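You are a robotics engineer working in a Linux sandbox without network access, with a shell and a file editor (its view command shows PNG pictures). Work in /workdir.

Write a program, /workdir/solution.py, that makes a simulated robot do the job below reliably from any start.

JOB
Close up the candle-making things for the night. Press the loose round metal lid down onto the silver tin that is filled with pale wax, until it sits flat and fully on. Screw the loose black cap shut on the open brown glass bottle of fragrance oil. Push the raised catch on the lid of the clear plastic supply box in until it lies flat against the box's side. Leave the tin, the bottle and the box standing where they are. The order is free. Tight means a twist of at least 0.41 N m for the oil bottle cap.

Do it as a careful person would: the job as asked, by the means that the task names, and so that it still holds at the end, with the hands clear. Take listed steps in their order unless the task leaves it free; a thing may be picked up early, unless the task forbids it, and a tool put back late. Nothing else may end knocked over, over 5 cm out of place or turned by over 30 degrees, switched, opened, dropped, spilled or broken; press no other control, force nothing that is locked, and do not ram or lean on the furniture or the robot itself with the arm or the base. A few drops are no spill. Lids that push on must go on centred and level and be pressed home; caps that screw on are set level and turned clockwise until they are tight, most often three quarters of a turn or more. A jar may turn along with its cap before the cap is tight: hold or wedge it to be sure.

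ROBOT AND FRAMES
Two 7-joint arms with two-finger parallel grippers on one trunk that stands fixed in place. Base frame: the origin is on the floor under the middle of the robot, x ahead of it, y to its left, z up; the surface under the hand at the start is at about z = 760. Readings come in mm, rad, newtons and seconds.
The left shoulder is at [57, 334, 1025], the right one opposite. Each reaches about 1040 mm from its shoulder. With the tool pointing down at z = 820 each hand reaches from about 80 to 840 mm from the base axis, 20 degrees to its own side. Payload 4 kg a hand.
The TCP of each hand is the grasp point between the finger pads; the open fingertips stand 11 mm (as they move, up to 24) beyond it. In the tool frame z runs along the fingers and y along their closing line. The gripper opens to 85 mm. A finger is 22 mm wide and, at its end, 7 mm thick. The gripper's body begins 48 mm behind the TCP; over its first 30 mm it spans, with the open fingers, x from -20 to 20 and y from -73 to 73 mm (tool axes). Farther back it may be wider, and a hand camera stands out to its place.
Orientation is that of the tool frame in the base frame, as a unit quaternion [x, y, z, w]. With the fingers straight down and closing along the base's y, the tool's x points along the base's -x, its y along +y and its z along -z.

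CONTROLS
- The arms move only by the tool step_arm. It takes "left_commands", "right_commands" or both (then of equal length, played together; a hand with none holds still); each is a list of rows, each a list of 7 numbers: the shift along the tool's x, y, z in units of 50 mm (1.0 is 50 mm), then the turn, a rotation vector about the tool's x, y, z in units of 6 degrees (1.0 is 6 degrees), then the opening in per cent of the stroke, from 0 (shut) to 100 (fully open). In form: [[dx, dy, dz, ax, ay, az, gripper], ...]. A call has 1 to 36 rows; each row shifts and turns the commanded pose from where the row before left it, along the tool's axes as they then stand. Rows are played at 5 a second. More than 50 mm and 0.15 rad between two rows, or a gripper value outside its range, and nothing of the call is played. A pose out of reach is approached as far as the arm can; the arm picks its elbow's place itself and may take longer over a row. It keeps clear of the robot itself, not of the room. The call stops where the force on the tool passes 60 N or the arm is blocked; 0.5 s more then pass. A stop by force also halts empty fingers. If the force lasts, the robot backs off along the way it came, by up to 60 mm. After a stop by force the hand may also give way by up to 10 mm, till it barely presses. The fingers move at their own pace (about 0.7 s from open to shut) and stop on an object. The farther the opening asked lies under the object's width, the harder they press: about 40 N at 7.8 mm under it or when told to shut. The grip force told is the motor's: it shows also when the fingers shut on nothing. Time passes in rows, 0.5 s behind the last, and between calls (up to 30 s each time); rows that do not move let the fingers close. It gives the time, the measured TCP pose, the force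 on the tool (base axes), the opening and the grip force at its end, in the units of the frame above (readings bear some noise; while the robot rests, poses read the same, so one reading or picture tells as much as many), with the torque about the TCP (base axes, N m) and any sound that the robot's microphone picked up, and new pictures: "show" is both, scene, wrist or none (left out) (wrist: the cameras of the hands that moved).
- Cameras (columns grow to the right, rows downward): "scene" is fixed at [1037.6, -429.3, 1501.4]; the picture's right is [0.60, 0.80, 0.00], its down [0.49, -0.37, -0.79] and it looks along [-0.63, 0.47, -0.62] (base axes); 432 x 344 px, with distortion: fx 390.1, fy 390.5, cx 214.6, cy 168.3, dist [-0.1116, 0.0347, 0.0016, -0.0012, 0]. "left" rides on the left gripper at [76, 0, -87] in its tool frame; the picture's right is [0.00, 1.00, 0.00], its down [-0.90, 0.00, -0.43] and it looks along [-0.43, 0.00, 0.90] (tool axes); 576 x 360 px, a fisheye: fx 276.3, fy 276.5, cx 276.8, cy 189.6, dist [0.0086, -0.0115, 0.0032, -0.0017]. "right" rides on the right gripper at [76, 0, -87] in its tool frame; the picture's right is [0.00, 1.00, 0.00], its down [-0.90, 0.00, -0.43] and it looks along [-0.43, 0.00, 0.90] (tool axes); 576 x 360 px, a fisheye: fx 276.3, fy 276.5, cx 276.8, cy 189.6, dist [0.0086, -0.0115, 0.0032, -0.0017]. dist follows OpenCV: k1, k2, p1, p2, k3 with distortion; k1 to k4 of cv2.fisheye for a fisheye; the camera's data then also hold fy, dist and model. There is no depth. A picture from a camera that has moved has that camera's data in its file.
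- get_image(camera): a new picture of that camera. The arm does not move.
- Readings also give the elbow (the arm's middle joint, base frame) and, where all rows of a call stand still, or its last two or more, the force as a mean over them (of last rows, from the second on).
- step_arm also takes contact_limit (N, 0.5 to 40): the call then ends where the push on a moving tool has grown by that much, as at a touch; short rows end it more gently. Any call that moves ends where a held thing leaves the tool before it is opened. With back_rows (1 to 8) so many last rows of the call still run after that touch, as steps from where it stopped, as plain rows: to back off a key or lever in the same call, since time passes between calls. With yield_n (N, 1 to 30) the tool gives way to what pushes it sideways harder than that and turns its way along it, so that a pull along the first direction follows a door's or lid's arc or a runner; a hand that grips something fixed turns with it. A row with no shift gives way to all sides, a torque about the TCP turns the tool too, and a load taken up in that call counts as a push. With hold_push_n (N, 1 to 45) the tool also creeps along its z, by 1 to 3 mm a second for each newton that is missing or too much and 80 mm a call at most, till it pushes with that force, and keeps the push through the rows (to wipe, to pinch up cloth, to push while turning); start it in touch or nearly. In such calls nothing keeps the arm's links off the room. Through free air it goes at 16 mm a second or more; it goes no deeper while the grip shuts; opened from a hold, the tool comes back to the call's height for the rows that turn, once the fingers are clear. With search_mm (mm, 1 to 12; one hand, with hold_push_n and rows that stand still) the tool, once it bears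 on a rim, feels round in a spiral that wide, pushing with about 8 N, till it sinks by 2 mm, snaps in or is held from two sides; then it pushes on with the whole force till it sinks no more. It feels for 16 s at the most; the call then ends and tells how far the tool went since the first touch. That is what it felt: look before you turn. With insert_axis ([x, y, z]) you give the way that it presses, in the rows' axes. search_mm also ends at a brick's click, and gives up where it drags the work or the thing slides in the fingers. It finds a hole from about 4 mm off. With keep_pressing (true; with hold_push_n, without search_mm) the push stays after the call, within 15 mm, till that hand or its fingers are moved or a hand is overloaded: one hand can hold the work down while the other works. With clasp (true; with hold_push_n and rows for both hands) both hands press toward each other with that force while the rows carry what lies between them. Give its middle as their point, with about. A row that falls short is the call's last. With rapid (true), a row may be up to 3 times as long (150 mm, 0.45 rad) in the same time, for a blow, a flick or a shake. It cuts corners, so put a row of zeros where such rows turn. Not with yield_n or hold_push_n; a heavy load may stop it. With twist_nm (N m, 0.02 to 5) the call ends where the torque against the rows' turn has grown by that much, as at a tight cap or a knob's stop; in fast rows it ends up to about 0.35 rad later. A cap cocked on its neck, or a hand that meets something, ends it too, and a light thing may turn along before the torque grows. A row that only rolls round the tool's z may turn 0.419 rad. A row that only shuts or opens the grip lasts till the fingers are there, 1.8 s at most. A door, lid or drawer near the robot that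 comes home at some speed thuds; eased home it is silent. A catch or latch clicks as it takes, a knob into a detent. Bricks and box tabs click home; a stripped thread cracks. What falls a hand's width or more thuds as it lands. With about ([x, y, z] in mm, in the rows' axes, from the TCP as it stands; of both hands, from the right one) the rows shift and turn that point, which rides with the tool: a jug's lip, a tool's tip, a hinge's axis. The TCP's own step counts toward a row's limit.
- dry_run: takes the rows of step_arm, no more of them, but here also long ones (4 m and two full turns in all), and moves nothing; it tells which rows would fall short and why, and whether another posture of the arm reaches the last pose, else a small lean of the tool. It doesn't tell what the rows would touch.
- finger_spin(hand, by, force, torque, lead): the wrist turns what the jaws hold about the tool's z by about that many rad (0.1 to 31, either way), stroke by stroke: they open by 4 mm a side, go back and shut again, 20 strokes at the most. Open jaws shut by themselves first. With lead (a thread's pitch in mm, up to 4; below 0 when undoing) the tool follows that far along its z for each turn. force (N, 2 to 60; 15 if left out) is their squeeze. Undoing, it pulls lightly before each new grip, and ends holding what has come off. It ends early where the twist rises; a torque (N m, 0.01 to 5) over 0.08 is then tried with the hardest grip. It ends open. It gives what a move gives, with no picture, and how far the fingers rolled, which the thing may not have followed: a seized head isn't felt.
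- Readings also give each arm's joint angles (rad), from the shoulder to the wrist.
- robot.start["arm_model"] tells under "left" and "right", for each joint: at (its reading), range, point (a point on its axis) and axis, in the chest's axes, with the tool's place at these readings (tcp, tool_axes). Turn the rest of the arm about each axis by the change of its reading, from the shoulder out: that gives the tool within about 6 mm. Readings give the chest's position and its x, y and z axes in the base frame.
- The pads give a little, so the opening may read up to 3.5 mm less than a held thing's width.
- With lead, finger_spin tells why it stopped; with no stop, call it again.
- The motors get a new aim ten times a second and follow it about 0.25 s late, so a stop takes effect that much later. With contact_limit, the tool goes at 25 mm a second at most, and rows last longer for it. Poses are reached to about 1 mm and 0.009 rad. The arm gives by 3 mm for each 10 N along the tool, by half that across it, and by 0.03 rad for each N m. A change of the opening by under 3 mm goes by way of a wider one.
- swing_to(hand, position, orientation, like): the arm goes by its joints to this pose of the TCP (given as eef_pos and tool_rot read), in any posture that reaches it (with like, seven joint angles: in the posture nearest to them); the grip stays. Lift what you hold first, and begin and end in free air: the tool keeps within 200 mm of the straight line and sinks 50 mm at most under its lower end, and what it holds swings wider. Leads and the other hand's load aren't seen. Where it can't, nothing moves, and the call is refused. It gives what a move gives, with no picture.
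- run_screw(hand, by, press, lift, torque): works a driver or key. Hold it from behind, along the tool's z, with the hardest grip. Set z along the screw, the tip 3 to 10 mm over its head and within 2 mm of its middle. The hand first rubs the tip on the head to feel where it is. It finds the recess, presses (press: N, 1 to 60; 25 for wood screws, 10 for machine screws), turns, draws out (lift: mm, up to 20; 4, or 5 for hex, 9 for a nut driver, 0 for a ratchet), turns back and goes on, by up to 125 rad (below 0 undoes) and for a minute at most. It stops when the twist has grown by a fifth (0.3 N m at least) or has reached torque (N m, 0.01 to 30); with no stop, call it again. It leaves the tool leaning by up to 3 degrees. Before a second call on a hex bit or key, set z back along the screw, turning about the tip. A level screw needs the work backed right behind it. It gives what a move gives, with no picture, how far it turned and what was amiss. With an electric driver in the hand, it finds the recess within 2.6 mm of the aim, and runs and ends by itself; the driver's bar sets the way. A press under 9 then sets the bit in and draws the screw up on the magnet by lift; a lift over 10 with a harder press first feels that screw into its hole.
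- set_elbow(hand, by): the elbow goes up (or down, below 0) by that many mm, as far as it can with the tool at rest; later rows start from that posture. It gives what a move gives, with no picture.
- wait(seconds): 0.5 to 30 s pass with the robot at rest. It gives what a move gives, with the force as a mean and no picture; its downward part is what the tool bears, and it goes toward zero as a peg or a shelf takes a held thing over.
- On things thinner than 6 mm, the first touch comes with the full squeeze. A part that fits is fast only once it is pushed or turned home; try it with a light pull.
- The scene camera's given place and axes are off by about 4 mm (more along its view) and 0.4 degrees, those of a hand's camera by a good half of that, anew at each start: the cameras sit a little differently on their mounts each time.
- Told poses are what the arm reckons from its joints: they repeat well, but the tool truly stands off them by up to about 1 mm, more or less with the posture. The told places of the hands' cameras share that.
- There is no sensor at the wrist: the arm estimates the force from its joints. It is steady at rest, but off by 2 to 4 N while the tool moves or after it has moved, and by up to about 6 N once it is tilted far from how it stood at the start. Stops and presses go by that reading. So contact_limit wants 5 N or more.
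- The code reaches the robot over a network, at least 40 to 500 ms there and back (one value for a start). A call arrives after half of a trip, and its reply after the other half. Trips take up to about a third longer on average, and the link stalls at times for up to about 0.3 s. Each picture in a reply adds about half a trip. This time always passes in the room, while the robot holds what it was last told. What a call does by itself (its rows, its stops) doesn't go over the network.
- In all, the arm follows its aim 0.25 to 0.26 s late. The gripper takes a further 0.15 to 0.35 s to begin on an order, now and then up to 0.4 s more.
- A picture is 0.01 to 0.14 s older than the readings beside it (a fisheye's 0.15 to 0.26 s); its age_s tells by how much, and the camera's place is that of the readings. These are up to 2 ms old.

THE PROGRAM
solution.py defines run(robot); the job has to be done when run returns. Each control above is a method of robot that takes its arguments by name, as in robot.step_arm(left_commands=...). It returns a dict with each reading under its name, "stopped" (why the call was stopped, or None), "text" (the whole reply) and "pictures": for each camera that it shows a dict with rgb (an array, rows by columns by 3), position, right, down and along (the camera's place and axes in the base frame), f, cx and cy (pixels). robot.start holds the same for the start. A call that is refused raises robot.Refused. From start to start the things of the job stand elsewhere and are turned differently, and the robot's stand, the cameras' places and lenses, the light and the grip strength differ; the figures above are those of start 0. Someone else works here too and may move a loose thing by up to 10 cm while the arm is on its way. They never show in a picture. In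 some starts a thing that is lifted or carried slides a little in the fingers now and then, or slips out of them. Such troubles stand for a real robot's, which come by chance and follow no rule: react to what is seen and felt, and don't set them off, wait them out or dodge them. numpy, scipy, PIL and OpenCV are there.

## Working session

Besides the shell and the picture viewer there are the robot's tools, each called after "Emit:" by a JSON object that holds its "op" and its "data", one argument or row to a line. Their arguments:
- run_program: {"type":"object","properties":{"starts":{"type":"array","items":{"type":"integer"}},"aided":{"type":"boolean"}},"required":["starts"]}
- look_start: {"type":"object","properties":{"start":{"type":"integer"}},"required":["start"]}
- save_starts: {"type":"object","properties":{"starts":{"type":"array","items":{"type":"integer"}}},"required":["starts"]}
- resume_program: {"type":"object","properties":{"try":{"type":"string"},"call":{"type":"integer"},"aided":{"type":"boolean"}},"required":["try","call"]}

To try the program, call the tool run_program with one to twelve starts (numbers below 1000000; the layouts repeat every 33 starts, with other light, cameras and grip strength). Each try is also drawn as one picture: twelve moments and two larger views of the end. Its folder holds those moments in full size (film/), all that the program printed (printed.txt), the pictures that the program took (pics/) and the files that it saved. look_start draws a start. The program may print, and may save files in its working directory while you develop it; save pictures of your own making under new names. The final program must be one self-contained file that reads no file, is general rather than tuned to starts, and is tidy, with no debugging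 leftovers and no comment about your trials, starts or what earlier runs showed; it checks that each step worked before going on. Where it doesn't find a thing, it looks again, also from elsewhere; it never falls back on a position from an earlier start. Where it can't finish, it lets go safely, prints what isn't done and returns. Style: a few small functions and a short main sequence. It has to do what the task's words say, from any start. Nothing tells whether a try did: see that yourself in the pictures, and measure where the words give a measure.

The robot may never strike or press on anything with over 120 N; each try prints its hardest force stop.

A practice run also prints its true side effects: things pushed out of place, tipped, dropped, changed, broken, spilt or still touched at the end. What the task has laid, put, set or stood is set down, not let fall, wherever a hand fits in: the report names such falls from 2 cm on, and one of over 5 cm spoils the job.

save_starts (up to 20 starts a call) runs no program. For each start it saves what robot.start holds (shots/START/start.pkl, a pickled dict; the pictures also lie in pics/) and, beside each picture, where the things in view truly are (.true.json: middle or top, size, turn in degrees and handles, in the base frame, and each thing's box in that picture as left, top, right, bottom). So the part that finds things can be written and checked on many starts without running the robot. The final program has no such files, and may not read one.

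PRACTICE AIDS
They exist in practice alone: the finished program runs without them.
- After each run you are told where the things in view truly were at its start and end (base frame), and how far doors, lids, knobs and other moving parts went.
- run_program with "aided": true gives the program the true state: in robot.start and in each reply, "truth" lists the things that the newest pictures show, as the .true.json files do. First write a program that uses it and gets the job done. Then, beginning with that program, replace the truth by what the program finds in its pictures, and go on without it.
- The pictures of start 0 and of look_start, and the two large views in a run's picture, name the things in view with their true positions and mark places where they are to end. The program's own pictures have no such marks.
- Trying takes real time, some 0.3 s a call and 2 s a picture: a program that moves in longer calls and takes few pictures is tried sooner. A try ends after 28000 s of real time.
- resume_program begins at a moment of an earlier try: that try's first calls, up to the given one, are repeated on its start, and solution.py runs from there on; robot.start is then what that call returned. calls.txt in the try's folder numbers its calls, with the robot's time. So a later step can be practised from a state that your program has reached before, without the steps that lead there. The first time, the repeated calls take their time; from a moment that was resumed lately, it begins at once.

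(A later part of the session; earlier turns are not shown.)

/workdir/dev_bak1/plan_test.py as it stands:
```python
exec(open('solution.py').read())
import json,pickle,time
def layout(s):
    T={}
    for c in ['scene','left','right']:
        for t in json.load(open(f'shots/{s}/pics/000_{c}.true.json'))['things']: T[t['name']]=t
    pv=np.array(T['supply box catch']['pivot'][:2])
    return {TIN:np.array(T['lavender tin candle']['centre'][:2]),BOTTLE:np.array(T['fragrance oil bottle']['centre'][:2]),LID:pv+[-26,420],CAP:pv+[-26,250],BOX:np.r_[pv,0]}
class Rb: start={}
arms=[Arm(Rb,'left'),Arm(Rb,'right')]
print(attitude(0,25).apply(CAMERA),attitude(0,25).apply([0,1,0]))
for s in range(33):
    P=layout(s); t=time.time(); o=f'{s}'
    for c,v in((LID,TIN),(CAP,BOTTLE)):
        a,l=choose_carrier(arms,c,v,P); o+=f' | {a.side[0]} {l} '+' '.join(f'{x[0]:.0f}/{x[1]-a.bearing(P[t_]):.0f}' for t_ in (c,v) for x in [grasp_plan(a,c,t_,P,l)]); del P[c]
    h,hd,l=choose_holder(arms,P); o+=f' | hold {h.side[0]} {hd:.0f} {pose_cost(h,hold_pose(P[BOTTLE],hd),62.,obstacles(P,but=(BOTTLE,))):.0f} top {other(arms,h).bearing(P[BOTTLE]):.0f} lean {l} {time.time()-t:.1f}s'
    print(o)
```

```bash
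cd /workdir; cat dev/build.sh; cat dev/a_head.py; cat dev/b_motion.py
```

```text
#!/bin/bash
# usage: build.sh truth | debug | final
cd /workdir/dev
case $1 in
 truth) cat a_head.py b_motion.py c_truth.py d_tasks.py z_debug.py > ../solution.py;;
 debug) cat a_head.py b_motion.py c_vision.py d_tasks.py z_debug.py > ../solution.py;;
 final) cat a_head.py b_motion.py c_vision.py d_tasks.py | grep -v '#D$' > ../solution.py;;
esac
python3 -m py_compile ../solution.py && wc -l ../solution.py
"""Close up the candle-making things: lid on the tin, cap on the bottle, catch in."""
from collections import namedtuple
from functools import lru_cache

import cv2
import numpy as np
from scipy import ndimage, signal, spatial
from scipy.spatial.transform import Rotation

# Lengths are in mm, angles in degrees, forces in N and twists in N m.
# A thing's place is (x, y, heading); that of the box is at the hinge of its catch.
# Rings are the (radius, height) of the circles that can form a round thing's outline.
Round = namedtuple("Round", "name radius height rings")
LID = Round("tin lid", 35.5, 12.0, ((34.0, 1.0), (33.5, 9.0)))
TIN = Round("tin", 32.0, 44.0, ((32.0, 1.0), (32.0, 44.0)))
CAP = Round("bottle cap", 15.0, 12.0, ((14.5, 0.5), (14.3, 11.5)))
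BOTTLE = Round("oil bottle", 20.0, 80.0, ((19.6, 1.0), (19.6, 52.0), (12.0, 80.0)))
BOX = namedtuple("Box", "name length depth height")("supply box", 200.0, 130.0, 75.0)
HINGE_HEIGHT = 52.0

# Edges as (start, end, normal toward the paler side), mirrored in y. Those of the box are
# measured from the hinge, x into the box; those of the open fingers' pads in the tool frame.
BOX_EDGES = [((-3, 20, 0), (-3, 34, 0), (1, 0, 0)), ((-2, 35, 0), (1, 35, 0), (0, -1, 0)),
             ((1.5, 38, 0), (1.5, 80, 0), (1, 0, 0)), ((5, 0, 0), (5, 80, 0), (-1, 0, 0)),
             ((-16, 18.5, 0), (-5, 18.5, 0), (0, -1, 0)), ((-17.5, 0, 0), (-17.5, 17, 0), (1, 0, 0))]
PAD_EDGES = [((-10.4, 42.5, -24), (-10.4, 42.5, 7), (-1, 0, 0)),
             ((11.6, 42.5, -24), (11.6, 42.5, 7), (1, 0, 0)),
             ((-7, 42.5, 10.5), (8, 42.5, 10.5), (0, 0, 1.5)),
             ((11.6, 43.5, -27), (11.6, 49.5, -27), (0, 0, 1))]

CELL = 1.5                   # of the map on which things are looked for
MAP = np.moveaxis(np.mgrid[430:1000:CELL, -480:560:CELL, 0:1][..., 0], 0, -1)
BOX_HEADINGS = np.arange(-40.0, 41.0, 5.0)
LEAST_EVIDENCE = {TIN: 0.4, BOX: 0.35, BOTTLE: 0.5, LID: 0.45, CAP: 0.66}
LEAST_FIT = {TIN: 0.36, BOX: 0.6, BOTTLE: 0.55, LID: 0.38, CAP: 0.55}

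TABLE = 760.0
SAFE = TABLE + 100.0         # fingertips and what they carry travel at this height
UP = np.array([0.0, 0.0, 1.0])
OPEN = 85.0
CAMERA = np.array([76.0, 0.0, -87.0])    # this and the next two are in the tool frame
WRIST = np.array([0.0, 0.0, -309.5])
HAND_BLOCKS = [np.s_[-57:-36:10, -18:19:9, -114:-77:9], np.s_[37:98:10, -18:19:9, -110:-77:8],
               np.s_[37:77:13, -46:47:11.5, -158:-135:11]]
PARKED = (480.0, 320.0)
LOOKOUTS = [[(510.0, 60.0), (640.0, 140.0), PARKED],
            [(430.0, 140.0), (590.0, 30.0), (620.0, 320.0), PARKED]]
UPRIGHT_POSTURE = [0.1, 0.6, -0.4, 1.3, 0.4, 0.8, -0.4]
LEVEL_POSTURE = [0.0, 1.2, -0.5, 1.8, 0.3, -1.2, 0.3]
STROKE = 45                  # how far the cap is turned with each grip


class Trouble(Exception):
    """A step did not work out; it may be tried again."""
# ---------------------------------------------------------------- geometry

def level(heading):
    angle = np.radians(heading)
    return np.stack([np.cos(angle), np.sin(angle), 0.0 * angle], axis=-1)


def at(xy, z):
    return np.array([xy[0], xy[1], z], float)


def attitude(heading, lean):
    """Fingers down but leaning toward the heading, closing level, the camera on top."""
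    return Rotation.from_euler("ZYX", [heading, -lean, 180.0], degrees=True)


def finger_length(opening):
    """How far the fingertips stand beyond the TCP."""
    return np.interp(opening, [0, 30, 50, 70, 85], [23.5, 23.2, 20.8, 16.0, 10.5])


def tip_pose(point, rot, corner):
    """The pose that puts the front (+1) or lower (-1) corner of the shut fingers on a point."""
    return point - rot.apply([11.0 * corner, 0.0, finger_length(0)]), rot


def grasp_pose(foot, width, heading, lean):
    """The pose that grips a low disc, the fingers' lower corners just over its foot."""
    rot = attitude(heading, lean)
    tips = foot + 4.0 * level(heading) + (1.5 + 11.0 * np.sin(np.radians(lean))) * UP
    return tips - rot.apply([0.0, 0.0, finger_length(width)]), rot


@lru_cache(None)
def hand_shape(opening):
    """Points on the outside of the fingers, the hand, its cameras and the wrist."""
    tip, half, knuckles = finger_length(opening), opening / 2, 63.0 + 0.12 * opening
    z, half_x, half_y = np.transpose([
        (-350, 45, 45), (-145, 38, 38), (-98, 38, 42), (-78, 22, knuckles), (-48, 20, knuckles),
        (tip - 40, 14, min(73, half + 33)), (tip - 12, 11, half + 8), (tip, 11, half + 7)])
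    ring = level(np.arange(0.0, 360.0, 10.0))
    ring = np.sign(ring) * np.abs(ring) ** 0.6
    sections = [ring * [np.interp(height, z, half_x), np.interp(height, z, half_y), 0] + height * UP
                for height in np.arange(tip, -350, -8)]
    return np.vstack(sections + [np.mgrid[block].reshape(3, -1).T for block in HAND_BLOCKS])


def hand_points(pose, opening):
    return pose[0] + pose[1].apply(hand_shape(opening))


def solid_points(thing, place):
    """Points that fill a thing that stands on the table."""
    if thing == BOX:
        deep, wide, z = np.mgrid[-18:BOX.depth:8, -BOX.length / 2:BOX.length / 2 + 1:8,
                                 BOX.height:0:-8].reshape(3, -1, 1)
        keep = ((deep >= -4) | (np.abs(wide) < 22))[:, 0]
        points = deep * level(place[2]) + wide * level(place[2] + 90) + z * UP
        return at(place, TABLE) + points[keep]
    r = thing.radius + 3.0
    points = np.mgrid[-r:r:5, -r:r:5, thing.height + 5:0:-8].reshape(3, -1).T
    return at(place, TABLE) + points[np.hypot(*points.T[:2]) <= r]


def obstacles(places, but=(), also=()):
    clouds = [solid_points(thing, place) for thing, place in places.items() if thing not in but]
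    return spatial.cKDTree(np.vstack([np.zeros((1, 3)), *clouds, *also]))


def crowding(pose, opening, around):
    """0 for a hand that is well clear of what is around it, and without bound where it touches."""
    gap = around.query(hand_points(pose, opening), distance_upper_bound=30)[0].min()
    return max(0, 22 - gap) ** 2 / 10 if gap > 4 else np.inf


def pose_cost(arm, pose, opening, around):
    """Small for a pose well within reach, clear of things and facing away from the shoulder."""
    pos, rot = pose
    reach = np.linalg.norm(pos + rot.apply(WRIST) - arm.shoulder)
    if not 330 < reach < 712:
        return np.inf
    askew = rot.apply([0, 1, 0]) @ level(arm.bearing(pos))
    return crowding(pose, opening, around) + max(0, reach - 670) / 10 + 4 * askew ** 2


def best_heading(arm, xy, poses_for, opening, around):
    """The cost and the heading at which the arm takes the poses most easily."""
    costs = [(max(pose_cost(arm, pose, opening, around) for pose in poses_for(heading)), heading)
             for heading in arm.bearing(xy) + np.arange(-80, 81, 8)]
    return min(costs)


def cheapest(options, thing):
    """Of the tuples (cost, ...), what follows the lowest cost."""
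    cost, *choice = min(options, key=lambda option: option[0])
    if cost == np.inf:
        raise Trouble(f"no clear way to reach the {thing.name}")
    return choice


# ---------------------------------------------------------------- arms

class Arm:
    """One arm. Every move starts from the measured pose."""

    def __init__(self, robot, side):
        self.robot, self.side, self.reply = robot, side, robot.start
        self.outward = 1 if side == "left" else -1
        self.shoulder = np.array([57.0, 334.0 * self.outward, 1025.0])
        self.asked_opening = OPEN
        self.lies_level = False
        self.taken_from = None      # the pose at which it picked up what it carries
        self.camera_errors = []
        self.partner = None

    def read(self, name):
        return np.array(self.reply[f"{self.side}_{name}"], float)

    @property
    def pos(self):
        return self.read("eef_pos")

    @property
    def rot(self):
        return Rotation.from_quat(self.read("tool_rot"))

    def bearing(self, xy):
        return np.degrees(np.arctan2(xy[1] - self.shoulder[1], xy[0] - self.shoulder[0]))

    def follow(self, poses, **options):
        """Play one row for each pose; tell whether the call was stopped."""
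        rows, pos, rot = [], self.pos, self.rot
        for next_pos, next_rot in poses:
            shift = rot.inv().apply(next_pos - pos) / 50
            turn = (rot.inv() * next_rot).as_rotvec(degrees=True) / 6
            rows.append([*shift.tolist(), *turn.tolist(), 100 * self.asked_opening / OPEN])
            pos, rot = next_pos, next_rot
        for first in range(0, len(rows), 36):
            commands = {f"{self.side}_commands": rows[first:first + 36]}
            self.reply = self.robot.step_arm(**commands, **options)
            if self.reply["stopped"]:
                return True
        return False

    def line(self, pos, rot, step):
        turn = (self.rot.inv() * rot).as_rotvec()
        count = 1 + int(max(np.linalg.norm(pos - self.pos) / step, np.linalg.norm(turn) / 0.12))
        return [(self.pos + part * (pos - self.pos), self.rot * Rotation.from_rotvec(part * turn))
                for part in np.arange(1, count + 1) / count]

    def move(self, pos, rot=None, step=30.0, within=2.0):
        """Go through free air to a pose, and correct what is left over."""
        rot = self.rot if rot is None else rot
        for _ in range(4):
            poses = self.line(pos, rot, step)
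            if self.follow(poses + poses[-1:]):
                raise Trouble(f"the {self.side} hand was stopped: {self.reply['stopped']}")
            miss = np.linalg.norm(self.pos - pos)
            askew = np.degrees((self.rot.inv() * rot).magnitude())
            if miss < within and askew < 1:
                return
        if miss > 3 or askew > 2:
            raise Trouble(f"the {self.side} hand fell {miss:.0f} mm short")

    def shift(self, vector, step=10.0):
        """Shift the commanded pose; against something, the arm's give turns this into a push."""
        self.follow(self.line(self.pos + vector, self.rot, step))

    def feel(self, vector, force=6.0, step=4.0):
        """Shift until the push has grown by the force; tell whether it did."""
        return self.follow(self.line(self.pos + vector, self.rot, step), contact_limit=force)

    def grip(self, opening):
        if opening != self.asked_opening:
            self.asked_opening = opening
            self.follow([(self.pos, self.rot)] * 2)
        return float(self.read("opening"))

    def rise(self):
        """Go straight up until the fingertips are over everything."""
        lowest = hand_points((self.pos, self.rot), self.asked_opening)[:, 2].min()
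        if lowest < SAFE - 3:
            self.move(self.pos + (SAFE - lowest) * UP, step=20.0, within=5.0)

    def go_over(self, pose, height=SAFE):
        """Travel over everything to a pose, or to straight above it if it lies lower."""
        self.rise()
        lowest = hand_points(pose, self.asked_opening)[:, 2].min()
        self.move(pose[0] + max(0.0, height - lowest) * UP, pose[1])

    def swing(self, pose, posture):
        self.reply = self.robot.swing_to(hand=self.side, position=pose[0].tolist(),
                                         orientation=pose[1].as_quat().tolist(), like=posture)
        self.lies_level = posture is LEVEL_POSTURE

    def lookout(self, x, y):
        return np.array([x, y * self.outward, 1030.0]), attitude(0, 32)

    def let_go(self):
        """Open the fingers a little, draw clear and open them fully."""
        if self.read("opening") > 10:
            self.grip(min(OPEN, max(self.asked_opening, self.read("opening") + 20)))
        self.taken_from = None
        if self.lies_level:
            self.move(self.pos - self.rot.apply([0, 0, 40.0]), step=10.0, within=5.0)
        self.rise()
        self.grip(OPEN)

    def park(self):
        """Let go and draw back high up to the arm's own side."""
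        pose = self.lookout(*PARKED)
        if np.linalg.norm(self.pos - pose[0]) < 6 and self.asked_opening == OPEN:
            return
        self.let_go()
        if self.lies_level:
            self.move(at(self.pos, 1000.0), within=5.0)
            self.swing(pose, UPRIGHT_POSTURE)
        else:
            self.move(at(self.pos, max(self.pos[2], 950.0)), within=5.0)
            self.move(*pose, step=45.0, within=5.0)

    def look(self):
        """A picture from the hand, with the camera's place put right by the sight of the fingers."""
        picture = dict(self.robot.get_image(camera=self.side)["pictures"][self.side])
        if self.asked_opening == OPEN:
            self.camera_errors.append(camera_error(picture, self.pos, self.rot))
        error = self.rot.apply(np.median(self.camera_errors, axis=0))
        return {**picture, "position": picture["position"] + error}

    def look_down(self, place, heading, lean, short=0.0):
        """A picture from travelling height, straight above a place or so far short of it."""
        rot = attitude(heading, lean)
        self.go_over((at(place, TABLE) - short * level(heading) - rot.apply(CAMERA), rot))
        return self.look()
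```

```bash
cd /workdir; cat dev/c_vision.py
```

```text
# ---------------------------------------------------------------- outlines in a picture

def pixels(picture, points):
    """The columns and rows at which a fisheye picture shows a table of points."""
    axes = np.array([picture["right"], picture["down"], picture["along"]])
    x, y, z = np.moveaxis((points - picture["position"]) @ axes.T, -1, 0)
    off_axis = np.hypot(x, y) + 1e-9
    angle = np.arctan2(off_axis, z)
    scale = angle * np.polyval([*picture["dist"][::-1], 1.0], angle ** 2) / off_axis
    return np.float32([picture["cx"] + picture["f"] * scale * x,
                       picture["cy"] + picture["fy"] * scale * y])


def brightness(picture, points):
    grey = np.log(picture["rgb"].mean(axis=-1, dtype=np.float32) + 10)
    return cv2.remap(grey, *pixels(picture, points), cv2.INTER_CUBIC, borderMode=cv2.BORDER_REPLICATE)


def usual_brightness(picture):
    grey = np.log(picture["rgb"].mean(axis=-1) + 10)
    return np.median(grey[grey > 4.3])


def straight_edges(edges):
    """Points along edges (start, end, normal) and their mirror images in y, and their normals."""
    points, normals = [], []
    for start, end, normal in edges:
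        along = np.linspace(start, end, 1 + int(np.linalg.norm(np.subtract(end, start))))
        for mirror in ([1, 1, 1], [1, -1, 1]):
            points.append(along * mirror)
            normals.append(np.tile(np.multiply(normal, mirror), (len(along), 1)))
    return np.vstack(points), np.vstack(normals)


def turned(vectors, headings):
    """The vectors turned about the vertical, once for each heading."""
    forward, left = level(headings)[..., None, :], level(headings + 90.0)[..., None, :]
    return vectors[:, :1] * forward + vectors[:, 1:2] * left + vectors[:, 2:] * UP


def silhouette(picture, thing, foot, headings):
    """Points, from its foot, on a round thing's outline in a picture, and their outward normals."""
    normals, (radii, heights) = level(headings), np.array(thing.rings).T
    offset = foot - picture["position"]
    widest = ((radii + (normals @ offset)[:, None]) / (-offset[2] - heights)).argmax(axis=1)
    return radii[widest, None] * normals + heights[widest, None] * UP, normals


def step_fit(picture, points, normals, contrast=0.5):
    """From -1 to 1, how clearly the picture grows paler along the normals."""
    step = brightness(picture, points + 0.8 * normals) - brightness(picture, points - 0.8 * normals)
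    return np.tanh(step / contrast).mean(axis=-1)


def metal_fit(picture, points, normals):
    """How clearly smooth metal, paler or darker, meets the woven cloth along an outline."""
    inner, outer = (brightness(picture, points + gap * normals) for gap in (-0.8, 0.8))
    inner_grain, outer_grain = (np.minimum(np.abs(side[:, 2:] - side[:, :-2]), 0.15)
                                for side in (inner, outer))
    step = np.minimum(np.abs(ndimage.uniform_filter1d(outer - inner, 15)), 0.25)
    return 4 * (outer_grain - inner_grain).mean(axis=-1) + 2 * step.mean(axis=-1)


def search(score, guess, span):
    """The three numbers, within a span of the guess, that score best, and their score."""
    for step in (1.0, 0.35, 0.12):
        axes = [step * np.arange(-round(half / step), round(half / step) + 1) for half in span]
        tries = guess + np.stack(np.meshgrid(*axes), axis=-1).reshape(-1, 3)
        scores = score(tries)
        guess, span = tries[scores.argmax()], np.minimum(span, step)
    return guess, scores.max()


def camera_error(picture, pos, rot):
    """How far a hand's camera sits off its told place, by the pads of the open fingers."""
    points, normals = (rot.apply(part) for part in straight_edges(PAD_EDGES))
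    return search(lambda errors: step_fit(picture, pos + points - rot.apply(errors)[:, None], normals),
                  np.zeros(3), (6, 6, 7))[0]


def fit_round(picture, thing, foot, span, headings=np.arange(360.0)):
    """Where, within a span of the guess, a round thing's foot is; None if it is not there."""
    points, normals = silhouette(picture, thing, foot, headings)
    fit_of = metal_fit if thing in (LID, TIN) else step_fit
    found, fit = search(lambda feet: fit_of(picture, feet[:, None] + points, normals), foot, span)
    SEEN(thing, foot, found, fit, span, len(headings))  #D
    return found if fit > LEAST_FIT[thing] else None


def fit_box(picture, place):
    """The exact place of the box, from close above its catch."""
    points, normals = straight_edges(BOX_EDGES)

    def score(places):
        hinges = places * [1, 1, 0] + (TABLE + HINGE_HEIGHT) * UP
        return step_fit(picture, hinges[:, None] + turned(points, places[:, 2]),
                        turned(normals, places[:, 2]), contrast=0.12)

    found, fit = search(score, place, (10, 16, 5))
    SEEN(BOX, place, found, fit)  #D
    if fit < LEAST_FIT[BOX]:
        raise Trouble("the box is not where it seemed to be")
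    return found


def catch_stands_out(picture, place):
    """Whether the pale tab shows in front of the hinge, against the cloth on either side of it."""
    patch = np.mgrid[-11:-7:0.5, -4:4:0.5, 0:1].reshape(3, -1).T
    patches = np.array([turned(patch + [0, y, 0], place[2]) for y in (-26, -11, 11, 26)])
    shades = brightness(picture, at(place, TABLE + HINGE_HEIGHT) + patches).mean(axis=1)
    dlog('   tab', round(shades[1:3].mean() - shades[::3].mean(), 2))  #D
    return shades[1:3].mean() - shades[::3].mean() > 0.2


def held_foot(picture, cover, expected, heading):
    """Where the foot of the cover between the fingers is: it may have slid down in them."""
    arcs = heading + np.r_[-70:71, 110:251]
    foot = fit_round(picture, cover, expected - 3 * UP, (6, 5, 8), arcs)
    if foot is None:
        raise Trouble(f"the {cover.name} does not sit in the fingers as it should")
    if cover == CAP and foot[2] > expected[2] - 3:    # it looks too small to tell a lesser slide
        sight = foot - picture["position"]
        foot += sight * (expected[2] - foot[2]) / sight[2]
    return foot


def bottle_ahead(picture, place, heading):
    """Whether the dark cap and neck show at their place, seen from the side."""
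    columns = [np.linspace((-8, y, 62), (-8, y, 82), 20) for y in (-7, 7)]
    points = at(place, TABLE) + np.array([turned(column, heading) for column in columns])
    dlog('   ahead', (np.percentile(brightness(picture, points), 75, axis=1) - usual_brightness(picture)).round(2))  #D
    return np.percentile(brightness(picture, points), 75, axis=1).max() < usual_brightness(picture) - 0.4


# ---------------------------------------------------------------- finding things on the table

def plan_view(picture, height):
    """The picture as a map of the level at that height: 0 for the cloth, and its slopes."""
    view = brightness(picture, MAP + (TABLE + height) * UP)
    slopes = [ndimage.gaussian_filter(view, 0.8, order=order) for order in ((1, 0), (0, 1))]
    slope = slopes[0] + 1j * slopes[1]
    return view - usual_brightness(picture), slope / np.hypot(np.abs(slope), 0.03)


def mean_over(field, points, weights=1.0):
    """For each cell of a map, the weighted mean of the field at these offsets from it."""
    cells = np.round(points[:, :2] / CELL).astype(int)
    half = np.abs(cells).max()
    kernel = np.zeros((2 * half + 1, 2 * half + 1), np.complex64)
    np.add.at(kernel, tuple((half - cells).T), weights)
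    return signal.fftconvolve(field, kernel, "same").real / len(points)


def circles(radii):
    return np.vstack([radius * level(np.arange(0.0, 360.0, 3.0)) for radius in radii])


def roundness(slope, radii):
    """A map of how well the edges, light or dark, run round circles of these radii."""
    points = circles(radii)
    return mean_over(slope ** 2, points, np.exp(-2j * np.arctan2(points[:, 1], points[:, 0])))


def dark_spots(picture, height, radius):
    dark = np.clip((-plan_view(picture, height)[0] - 0.4) / 0.5, 0, 1)
    return (mean_over(dark, circles(radius * np.arange(0.3, 0.85, 0.1)))
            - mean_over(dark, circles(radius * np.arange(1.3, 1.75, 0.1))))


def evidence(picture, thing):
    """Maps of how much each spot looks like the thing; for the box, one for each heading."""
    if thing == CAP:
        return [dark_spots(picture, CAP.height - 3, CAP.radius)]
    if thing == BOTTLE:
        return [dark_spots(picture, BOTTLE.height - 20, BOTTLE.radius)]
    if thing == LID:
        return [roundness(plan_view(picture, LID.height)[1], (31.0, 34.0))]
    if thing == TIN:
        view, slope = plan_view(picture, TIN.height)
        paleness = np.clip(mean_over(view, circles(range(6, 22, 3))), -0.6, 0.2)
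        return [roundness(slope, (31.5,)) * (1 + 1.5 * paleness)]
    slope = plan_view(picture, HINGE_HEIGHT)[1]
    points, normals = (turned(part, BOX_HEADINGS) for part in straight_edges(BOX_EDGES))
    return [mean_over(slope, p, n[:, 0] - 1j * n[:, 1]) for p, n in zip(points, normals)]


def in_view(picture, height):
    """A map of what lies well inside the picture and is not behind the fingers."""
    columns, rows = pixels(picture, MAP + (TABLE + height) * UP)
    aside, down = np.abs(columns - picture["cx"]), rows - picture["cy"]
    return (rows > 10) & (np.hypot(aside, down) < 260) & (down < np.where(aside < 75, 130, 25))


def consensus(pictures, thing):
    """The evidence of all the pictures that show each spot; few pictures count for less."""
    seen = np.array([[in_view(picture, thing.height)] for picture in pictures])
    maps = ndimage.maximum_filter([evidence(picture, thing) for picture in pictures], (1, 1, 3, 3))
    return (maps * seen).sum(axis=0) / np.maximum(seen.sum(axis=0), 2.5)


def locate(pictures):
    """The places of the things that can be made out, each outside of those found before it."""
    places = {}
    for thing, least in LEAST_EVIDENCE.items():
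        gaps = obstacles(places).query(MAP + (TABLE + 6) * UP, distance_upper_bound=11)[0]
        scores = consensus(pictures, thing) * (gaps > 10)
        turn, row, column = np.unravel_index(scores.argmax(), scores.shape)
        FOUND(thing, MAP[row, column], scores)  #D
        if scores.max() > least:
            places[thing] = at(MAP[row, column], BOX_HEADINGS[turn] if thing == BOX else 0.0)
    return places


def survey(first, *wanted):
    """Look over the table with both hands, and from further places if something is missing."""
    pictures = []
    for spots in LOOKOUTS:
        for arm in (first, first.partner):
            for spot in spots:
                arm.move(*arm.lookout(*spot), step=45.0, within=5.0)
                TAG[0] = 'survey'  #D
                pictures.append(arm.look())
        places = locate(pictures)
        if {TIN, BOTTLE, BOX, *wanted} <= set(places):
            break
    return places
```

```bash
cd /workdir; cat dev/d_tasks.py; cat dev/z_debug.py; cat dev/plan_test.py
```

```text
# ---------------------------------------------------------------- setting a cover on its vessel

def need(places, thing):
    if thing not in places:
        raise Trouble(f"the {thing.name} was not found")
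    return places[thing]


def jaw_for(cover):
    return min(OPEN, 2 * cover.radius + 20)


def grasp_plan(arm, cover, thing, places, lean):
    """The cost and heading for holding the cover where it lies, or on and just short of its vessel."""
    def poses(heading):
        feet = [at(places[thing], TABLE)]
        if thing != cover:
            rim = feet[0] + thing.height * UP
            feet = [rim - 8 * UP, rim + 10 * UP - 25 * level(heading)]
        return [grasp_pose(foot, 2 * cover.radius, heading, lean) for foot in feet]

    return best_heading(arm, places[thing], poses, jaw_for(cover), obstacles(places, but=(cover, thing)))


def choose_carrier(arms, cover, vessel, places):
    options = [(max(grasp_plan(arm, cover, thing, places, lean)[0] for thing in (cover, vessel))
                + lean / 5, arm, lean) for arm in arms for lean in (20, 26, 32, 38)]
    return cheapest(options, cover)


def home_in(arm, cover, thing, places, lean):
    """Look at the cover or its vessel from close above; seek it anew if it has been moved."""
    short = 0.0 if thing == cover else cover.radius - 3 + 3 * (lean - 20)
    for _ in range(4):
        before = need(places, thing)
        heading, = cheapest([grasp_plan(arm, cover, thing, places, lean)], thing)
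        TAG[0] = 'inspect ' + NAMES[thing] + (' held' if thing != cover else '')  #D
        picture = arm.look_down(before, heading, lean, short)
        foot = fit_round(picture, thing, at(before, TABLE), (14, 14, 0))
        if foot is None:
            del places[thing]
            places.update(survey(arm, thing))
            continue
        places[thing] = at(foot, 0.0)
        if np.linalg.norm(places[thing] - before) < 8:
            return heading, picture
    raise Trouble(f"the {thing.name} is not where it seemed to be")


def pick_up(arm, cover, places, lean):
    heading, _ = home_in(arm, cover, cover, places, lean)
    pose = grasp_pose(at(places[cover], TABLE), 2 * cover.radius, heading, lean)
    arm.grip(jaw_for(cover))
    arm.go_over(pose)
    if arm.feel(pose[0] + 3 * UP - arm.pos, 8.0, 5.0):
        raise Trouble(f"the fingers met something on the way down to the {cover.name}")
    arm.move(*pose, within=1.0)
    if abs(arm.grip(0.0) - 2 * cover.radius) > 3:
        raise Trouble(f"the fingers missed the {cover.name}")
    arm.taken_from = arm.pos, arm.rot
    LOG(f'gripped {arm.read("opening")}', arm, pose[0], True)  #D
    arm.rise()


def lower_onto(arm, cover, vessel, place, foot, heading):
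    """Bring the cover, whose foot is known, down on the vessel; tell whether it sits there."""
    on_rim, rot = arm.pos + at(place, TABLE + vessel.height) - foot, arm.rot
    short_of_it = on_rim + 10 * UP - 25 * level(heading)
    arm.go_over((short_of_it, rot))
    arm.move(short_of_it, rot, step=15.0)
    TAG[0] = 'near ' + NAMES[vessel]  #D
    seen = fit_round(arm.look(), vessel, at(place, TABLE), (6, 6, 0), heading + np.arange(-75, 76))
    if seen is None or np.linalg.norm(seen - at(place, TABLE)) > 3.5:
        return False
    arm.move(on_rim + 8 * UP, rot, step=15.0, within=1.0)
    touched = arm.feel(-26 * UP, 6.0, 1.5)
    sunk = on_rim[2] - arm.pos[2]
    LOG(f'sunk {sunk:.1f} {touched}', arm, on_rim)  #D
    return touched and (3 if cover == CAP else -9) < sunk < 14


def set_on(arm, cover, vessel, places, lean):
    """Line the held cover up with its vessel, both seen in one picture, and leave it there."""
    for _ in range(4):
        heading, picture = home_in(arm, cover, vessel, places, lean)
        expected = arm.pos - grasp_pose(np.zeros(3), 2 * cover.radius, heading, lean)[0]
        foot = held_foot(picture, cover, expected, heading)
        if lower_onto(arm, cover, vessel, places[vessel], foot, heading):
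            arm.let_go()
            del places[cover]
            return
        arm.rise()
    raise Trouble(f"the {cover.name} would not go on the {vessel.name}")


def put_on(arms, cover, vessel):
    """Put the cover on its vessel, if it lies loose; give the places of the things."""
    places = survey(arms[0], cover)
    need(places, vessel)
    if cover in places:
        arm, lean = choose_carrier(arms, cover, vessel, places)
        dlog(cover.name, 'by', arm.side, lean)  #D
        pick_up(arm, cover, places, lean)
        set_on(arm, cover, vessel, places, lean)
    return places


# ---------------------------------------------------------------- the tin

def choose_presser(arms, places):
    top, around, options = at(places[TIN], TABLE + TIN.height), obstacles(places, but=(TIN,)), []
    for arm in arms:
        for lean in (8, 14, 20, 26, 32):
            cost, heading = best_heading(arm, top, lambda h: [tip_pose(top, attitude(h, lean), -1)],
                                         0.0, around)
            options.append((cost + lean / 4, arm, heading, lean))
    return cheapest(options, TIN)


def press_lid(arm, place, heading, lean):
    """Press in the middle, then all round; give how high the lid stands at each spot."""
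    middle, heights = at(place, TABLE + TIN.height + 4), []
    spots = [0 * UP] + [19 * level(heading + turn) for turn in (180, 90, 270, 0)]
    pos, rot = tip_pose(middle, attitude(heading, lean), -1)
    arm.grip(0.0)
    arm.go_over((pos, rot))
    arm.move(pos + 18 * UP, rot)
    if not arm.feel(-28 * UP, 6.0, 3.0):
        raise Trouble("there is no lid on the tin")
    for spot, force in zip(spots, (25.0, 15.0, 15.0, 15.0, 15.0)):
        if heights:
            arm.move(pos + spot + 14 * UP, rot)
        arm.feel(-(20 + force) * UP, force, 3.0)
        heights.append(arm.pos[2] - pos[2])
        arm.shift(12 * UP)
    arm.let_go()
    return np.array(heights)


def close_tin(arms):
    places = put_on(arms, LID, TIN)
    arm, heading, lean = choose_presser(arms, places)
    arm.partner.park()
    TAG[0] = 'inspect tin lid on'  #D
    picture = arm.look_down(places[TIN], heading, 20)
    foot = fit_round(picture, LID, at(places[TIN], TABLE + TIN.height - 5), (12, 12, 6))
    if foot is None:
        raise Trouble("the lid is not on the tin")
    heights = press_lid(arm, foot, heading, lean)
    LOG(f'heights {arm.side} {lean} {np.round(heights, 1)}', arm)  #D
    if np.abs(heights).max() > 3 or np.ptp(heights[1:]) > 2:
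        raise Trouble("the lid does not sit flat and fully on")


# ---------------------------------------------------------------- the bottle

def hold_pose(place, heading, back=0.0):
    """The nearly level hand whose fingertips take the bottle just under its shoulder."""
    rot = attitude(heading, 80)
    return at(place, TABLE + 45) - rot.apply([0, 0, 13.0 + back]), rot


def turn_pose(place, heading, lean):
    return grasp_pose(at(place, TABLE + BOTTLE.height - 10), 2 * CAP.radius, heading, lean)


@lru_cache(None)
def clash(heading, lean):
    """How crowded the turning hand is by a holding hand whose heading is 0."""
    holder = spatial.cKDTree(hand_points(hold_pose((0, 0), 0.0), 2 * BOTTLE.radius))
    return crowding(turn_pose((0, 0), heading, lean), 52.0, holder)


def choose_holder(arms, places):
    """The arm that holds the bottle and its heading; the other's heading and lean for each stroke."""
    place, around, options = places[BOTTLE], obstacles(places, but=(BOTTLE,)), []
    for holder in arms:
        holds, turns = (15 * round(arm.bearing(place) / 15) + np.arange(-75, 76, step)
                        for arm, step in ((holder, 5), (holder.partner, 15)))
        hold_costs = [max(pose_cost(holder, hold_pose(place, heading, back), 62.0, around)
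                          for back in (0, 40)) for heading in holds]
        for lean in (10, 16, 22, 28, 34, 40):
            turn_costs = [pose_cost(holder.partner, turn_pose(place, heading, lean), 44.0, around)
                          for heading in turns]
            for hold, hold_cost in zip(holds, hold_costs):
                costs = np.add(turn_costs, [clash(abs(heading - hold), lean) for heading in turns])
                strokes = np.lib.stride_tricks.sliding_window_view(costs, 1 + STROKE // 15).max(axis=1)
                options.append((hold_cost + strokes.min() + lean / 5, holder, hold,
                                turns[strokes.argmin()] + STROKE, lean))
    dlog('holder cost', round(min(o[0] for o in options), 1))  #D
    return cheapest(options, BOTTLE)


def hold_bottle(holder, place, heading):
    pos, rot = hold_pose(place, heading, 40)
    holder.grip(62.0)
    holder.swing((at(pos - 60 * level(heading), 1000.0), rot), LEVEL_POSTURE)
    holder.go_over((pos, rot))
    TAG[0] = 'inspect fragrance oil bottle side'  #D
    if not bottle_ahead(holder.look(), place, heading):
        raise Trouble("the bottle has been moved")
    if (holder.feel(pos - holder.pos, 10.0, 5.0)
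            or holder.feel(hold_pose(place, heading)[0] - holder.pos, 10.0, 5.0)):
        raise Trouble("the holding hand met something")
    holder.move(*hold_pose(place, heading), within=1.0)
    if abs(holder.grip(0.0) - 2 * BOTTLE.radius) > 4:
        raise Trouble("the fingers missed the bottle")


def turn_about(arm, place, angle):
    """Turn the hand about the upright axis through a place; give the twist that it then feels."""
    axis, count = at(place, 0.0), int(np.ceil(abs(angle) / 5.0))
    turns = [Rotation.from_euler("z", angle * k / count, degrees=True) for k in range(1, count + 1)]
    if arm.follow([(axis + turn.apply(arm.pos - axis), turn * arm.rot) for turn in turns]):
        raise Trouble(f"the turning hand was stopped: {arm.reply['stopped']}")
    return arm.read("torque")[2]


def stroke(turner, place, idle, twists):
    """Turn the gripped cap on, slowly once it resists; tell whether it has become tight."""
    left = STROKE
    while left > 0:
        step = min(left, 5 if max(twists[-2:]) > 0.18 else 10)
        twists.append(turn_about(turner, place, -step) - idle)
        left -= step
        if np.mean(twists[-3:]) > 0.56 and min(twists[-3:]) > 0.45:
            return True
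    return False


def screw_tight(turner, place, heading, lean):
    pose = turn_pose(place, heading, lean)
    turner.grip(44.0)
    turner.go_over(pose, SAFE + 80)
    if turner.feel(pose[0] - turner.pos, 8.0, 4.0):
        raise Trouble("the fingers met something on the way down to the cap")
    idle = np.mean([turn_about(turner, place, -STROKE / 6) for _ in range(6)])
    twists = [0.0, 0.0]
    for _ in range(16):
        turn_about(turner, place, STROKE)
        turner.move(*pose, within=1.0)
        if abs(turner.grip(0.0) - 2 * CAP.radius) > 3:
            raise Trouble("the fingers missed the cap")
        n, w, f = len(twists), turner.read('opening'), turner.read('grasp_force')  #D
        turner.shift(-6 * UP)
        tight = stroke(turner, place, idle, twists)
        LOG(f'stroke w {w} f {f} idle {idle:.2f} z {turner.pos[2]-pose[0][2]:.1f} F {turner.read("ft_force").round()} {np.round(twists[n:],2).tolist()}', turner, None, quiet=not tight)  #D
        turner.shift(6 * UP)
        turner.grip(44.0)
        if tight:
            return
    raise Trouble("the cap did not get tight")


def close_bottle(arms):
    places = put_on(arms, CAP, BOTTLE)
    holder, hold_heading, turn_heading, lean = choose_holder(arms, places)
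    dlog('hold by', holder.side, hold_heading, turn_heading, lean)  #D
    turner = holder.partner
    holder.park()
    TAG[0] = 'inspect fragrance oil bottle on'  #D
    picture = turner.look_down(places[BOTTLE], turner.bearing(places[BOTTLE]), max(20, lean))
    place = fit_round(picture, BOTTLE, at(places[BOTTLE], TABLE), (10, 10, 0))
    if place is None:
        raise Trouble("the bottle is not where it seemed to be")
    turner.park()
    hold_bottle(holder, place, hold_heading)
    screw_tight(turner, place, turn_heading, lean)


# ---------------------------------------------------------------- the box

def steadying_pose(holder, places, push):
    """Where the shut fingers bear on the box's lid, clear of the hand that pushes."""
    spot = at(places[BOX], TABLE + BOX.height) + turned(np.array([[75, 60 * holder.outward, 0]]), places[BOX][2])[0]
    pusher = [hand_points((push[0] + rise * UP, push[1]), 0.0) for rise in (0, 30, 60)]
    around, options = obstacles(places, but=(BOX,), also=pusher), []
    for lean in (20, 30, 40, 50, 58):
        cost, heading = best_heading(holder, spot, lambda h: [tip_pose(spot, attitude(h, lean), -1)],
                                     0.0, around)
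        options.append((cost + lean / 10, heading, lean))
    dlog('box held', holder.side, np.round(min(options), 1))  #D
    return tip_pose(spot, attitude(*cheapest(options, BOX)), -1)


def push_catch(pusher, places):
    """With the box held down by the other hand, fold the tab down and push it in."""
    holder, heading = pusher.partner, places[BOX][2]
    hinge, inward = at(places[BOX], TABLE + HINGE_HEIGHT), level(heading)
    push = tip_pose(hinge - 12 * inward - 11 * UP, attitude(heading, 12), +1)
    press = steadying_pose(holder, places, push)
    for arm, pose in ((pusher, push), (holder, press)):
        arm.grip(0.0)
        arm.go_over(pose)
    if not holder.feel(press[0] - 12 * UP - holder.pos, 6.0, 3.0):
        raise Trouble("there is no box under the steadying hand")
    LOG(f'box top {holder.pos[2]-press[0][2]:.1f}', holder, None, True)  #D
    holder.shift(-14 * UP, 4.0)
    pusher.feel(push[0] - pusher.pos, 10.0)
    LOG('down', pusher, push[0], True)  #D
    pusher.feel(14 * inward, 8.0, 2.0)
    LOG('pushed', pusher, push[0], True)  #D
    pusher.shift(-15 * inward)
    holder.park()
    pusher.let_go()


def close_box(arms):
    places = survey(arms[0])
    need(places, BOX)
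    pusher = min(arms, key=lambda arm: np.linalg.norm((places[BOX] - arm.shoulder)[:2]))
    for pushes in range(3):
        TAG[0] = 'inspect supply box catch' + (' after' if pushes else '')  #D
        picture = pusher.look_down(places[BOX], places[BOX][2], 20)
        places[BOX] = fit_box(picture, places[BOX])
        if pushes and not catch_stands_out(picture, places[BOX]):
            return
        push_catch(pusher, places)
    raise Trouble("the catch does not lie flat")


# ---------------------------------------------------------------- main sequence

def clear_hands(arms):
    """Lay down what is carried, let go of all else and draw back, the upper hand first."""
    for arm in sorted(arms, key=lambda arm: arm.lies_level):
        if arm.taken_from and arm.read("opening") > 10:
            arm.go_over(arm.taken_from)
            arm.feel(arm.taken_from[0] - arm.pos, 6.0)
        arm.park()


def run(robot):
    arms = [Arm(robot, "left"), Arm(robot, "right")]
    for arm, partner in zip(arms, arms[::-1]):
        arm.partner = partner
        arm.swing(arm.lookout(*PARKED), UPRIGHT_POSTURE)
    jobs = {"pressing the lid on the tin": close_tin,
            "screwing the cap on the bottle": close_bottle,
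            "pushing in the box's catch": close_box}
    for _ in range(3):
        for name, job in list(jobs.items()):
            try:
                job(arms)
                del jobs[name]
            except (Trouble, robot.Refused) as trouble:
                print(f"Trouble with {name}: {trouble}")
            clear_hands(arms)
    for name in jobs:
        print(f"Not done: {name}")


import pickle as _pk
TRUTH={}; TAG=['']; _PICS=[]; _CALLS=[]; _SPY=[None]
_LOG=[]; _print=print
def dlog(*a): _LOG.append(' '.join(str(x) for x in a))
def print(*a): dlog('!!',*a); _print(*a)
def _brief(names=('tin lid','lavender tin candle','oil bottle cap','fragrance oil bottle','supply box catch'),only=None):
    out=[]
    for n in names:
        t=TRUTH.get(n)
        if t and (only is None or n in only): out.append(f"{n.split()[-1]} {[int(v) for v in t.get('pivot',t['centre'])]}"+(f" a{t['now']}" if 'now' in t else f" y{t['yaw']:.0f} t{t['tilt']}"))
    return '; '.join(out)
class Spy:
    def __init__(s,r): s.r=r; s.start=r.start; s.Refused=r.Refused; s.last=r.start; s.aided='truth' in r.start; s.note(r.start); s.n=0
    def note(s,r):
        s.seen=[t['name'] for t in r.get('truth') or []]
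        for t in r.get('truth') or []: TRUTH[t['name']]=t
        for l in r['text'].split('\n'):
            if not l.startswith(('stops so far','taken','time:','left_','right_','chest','left joints','right joints','truth','pictures')) and 'changed by as much' not in l and l.strip(): dlog(f"   >> [{getattr(s,'n',0)}]",l[:220])
    def __getattr__(s,k):
        def f(**kw):
            r=getattr(s.r,k)(**kw); s.n+=1; s.note(r); _CALLS.append((s.n,k,kw,{a:b for a,b in r.items() if a not in ('pictures','truth','text')}))
            if k=='get_image':
                c=kw['camera']; p=dict(r['pictures'][c]); p.update(cam=c,tag=TAG[0],truth=dict(TRUTH),seen=s.seen,n=s.n)
                if c!='scene': p.update(tcp=s.last[c+'_eef_pos'],rot=s.last[c+'_tool_rot'],opening=s.last[c+'_opening'])
                p['rgb']=cv2.imencode('.png',p['rgb'])[1]; _PICS.append(p); TAG[0]=''
            elif k!='dry_run': s.last=r
            return r
        return f
def LOG(msg,arm=None,ref=None,quiet=False):
    spy=_SPY[0]; t=''
    if spy.aided and not quiet and arm is not None: TAG[0]='log'; arm.look(); t=_brief(only=spy.seen)
    dlog(f'[{spy.n}]',msg,'' if ref is None else np.round(arm.pos-ref,1),t)
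NAMES={LID:'tin lid',TIN:'lavender tin candle',CAP:'oil bottle cap',BOTTLE:'fragrance oil bottle',BOX:'supply box catch'}
def _true(thing):
    t=TRUTH.get(NAMES[thing])
    if t is None: return np.full(3,np.nan)
    if thing==BOX: return np.array([*t['pivot'][:2],np.degrees(np.arctan2(t['axis'][1],t['axis'][0]))-90])
    return np.array(t['centre'])-thing.height/2*UP
def SEEN(thing,guess,found,fit,span=None,n=0):
    dlog(f'   [{_SPY[0].n}] fit',thing.name,n,f'{fit:.2f}','moved',(found-guess).round(1),'err',(found-_true(thing)).round(1))
def FOUND(thing,xy,scores):
    m=scores.max(0); far=m[np.linalg.norm(MAP-xy,axis=-1)>40].max()
    t=f"{thing.name.split()[-1]} {m.max():.2f}/{far:.2f} e{np.linalg.norm((xy-_true(thing))[:2]):.0f}" if TRUTH else f"{thing.name.split()[-1]} {m.max():.2f}/{far:.2f} {xy[:2].round()}"
    if thing==TIN: dlog('survey')
    _LOG[-1]+=' | '+t
_run=run
def run(robot):
    _SPY[0]=Spy(robot)
    try: _run(_SPY[0])
    finally:
        if _SPY[0].aided:
            for c in ('scene',): TAG[0]='end'; _SPY[0].get_image(camera=c)
            dlog('END',_brief(),'t',_SPY[0].last['time'])
        open('log.txt','w').write('\n'.join(_LOG)+'\n')
        _pk.dump(_CALLS,open('calls.pkl','wb'))
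        _pk.dump(_PICS,open('pics.pkl','wb'))
import sys
exec(open('/workdir/solution.py').read())
import json,pickle,time
def layout(s):
    T={}
    for c in ['scene','left','right']:
        for t in json.load(open(f'/workdir/shots/{s}/pics/000_{c}.true.json'))['things']: T[t['name']]=t
    pv=np.array(T['supply box catch']['pivot'][:2])
    return {TIN:at(T['lavender tin candle']['centre'],0),BOTTLE:at(T['fragrance oil bottle']['centre'],0),LID:at(pv+[-26,420],0),CAP:at(pv+[-26,250],0),BOX:np.r_[pv,0.]}
class Rb: start={}
arms=[Arm(Rb,'left'),Arm(Rb,'right')]; arms[0].partner=arms[1]; arms[1].partner=arms[0]
def plan(P):
    P=dict(P); o=''
    for c,v in((LID,TIN),(CAP,BOTTLE)):
        a,l=choose_carrier(arms,c,v,P); o+=f' | {a.side[0]} {l} '+' '.join(f'{x[0]:.0f}/{x[1]-a.bearing(P[t_]):.0f}' for t_ in (c,v) for x in [grasp_plan(a,c,t_,P,l)]); del P[c]
    a,h,l=choose_presser(arms,P); o+=f' | press {a.side[0]} {l}'
    h,hd,th,l=choose_holder(arms,P); o+=f' | hold {h.side[0]} {hd}({hd-h.bearing(P[BOTTLE]):.0f}) c{pose_cost(h,hold_pose(P[BOTTLE],hd),62.,obstacles(P,but=(BOTTLE,))):.0f} top {th}({th-22-h.partner.bearing(P[BOTTLE]):.0f}) lean {l} {_LOG[-1][12:]}'
    return o
if __name__=='__main__':
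    H=spatial.cKDTree(hand_points(hold_pose((0,0),0.),40.))
    for lean in (10,16,22,28,34,40): print(lean,[round(H.query(hand_points(turn_pose((0,0),h,lean),52.))[0].min()) for h in range(0,181,15)])
    for s in range(33):
        t=time.time(); print(s,plan(layout(s)),f'{time.time()-t:.1f}s')
```

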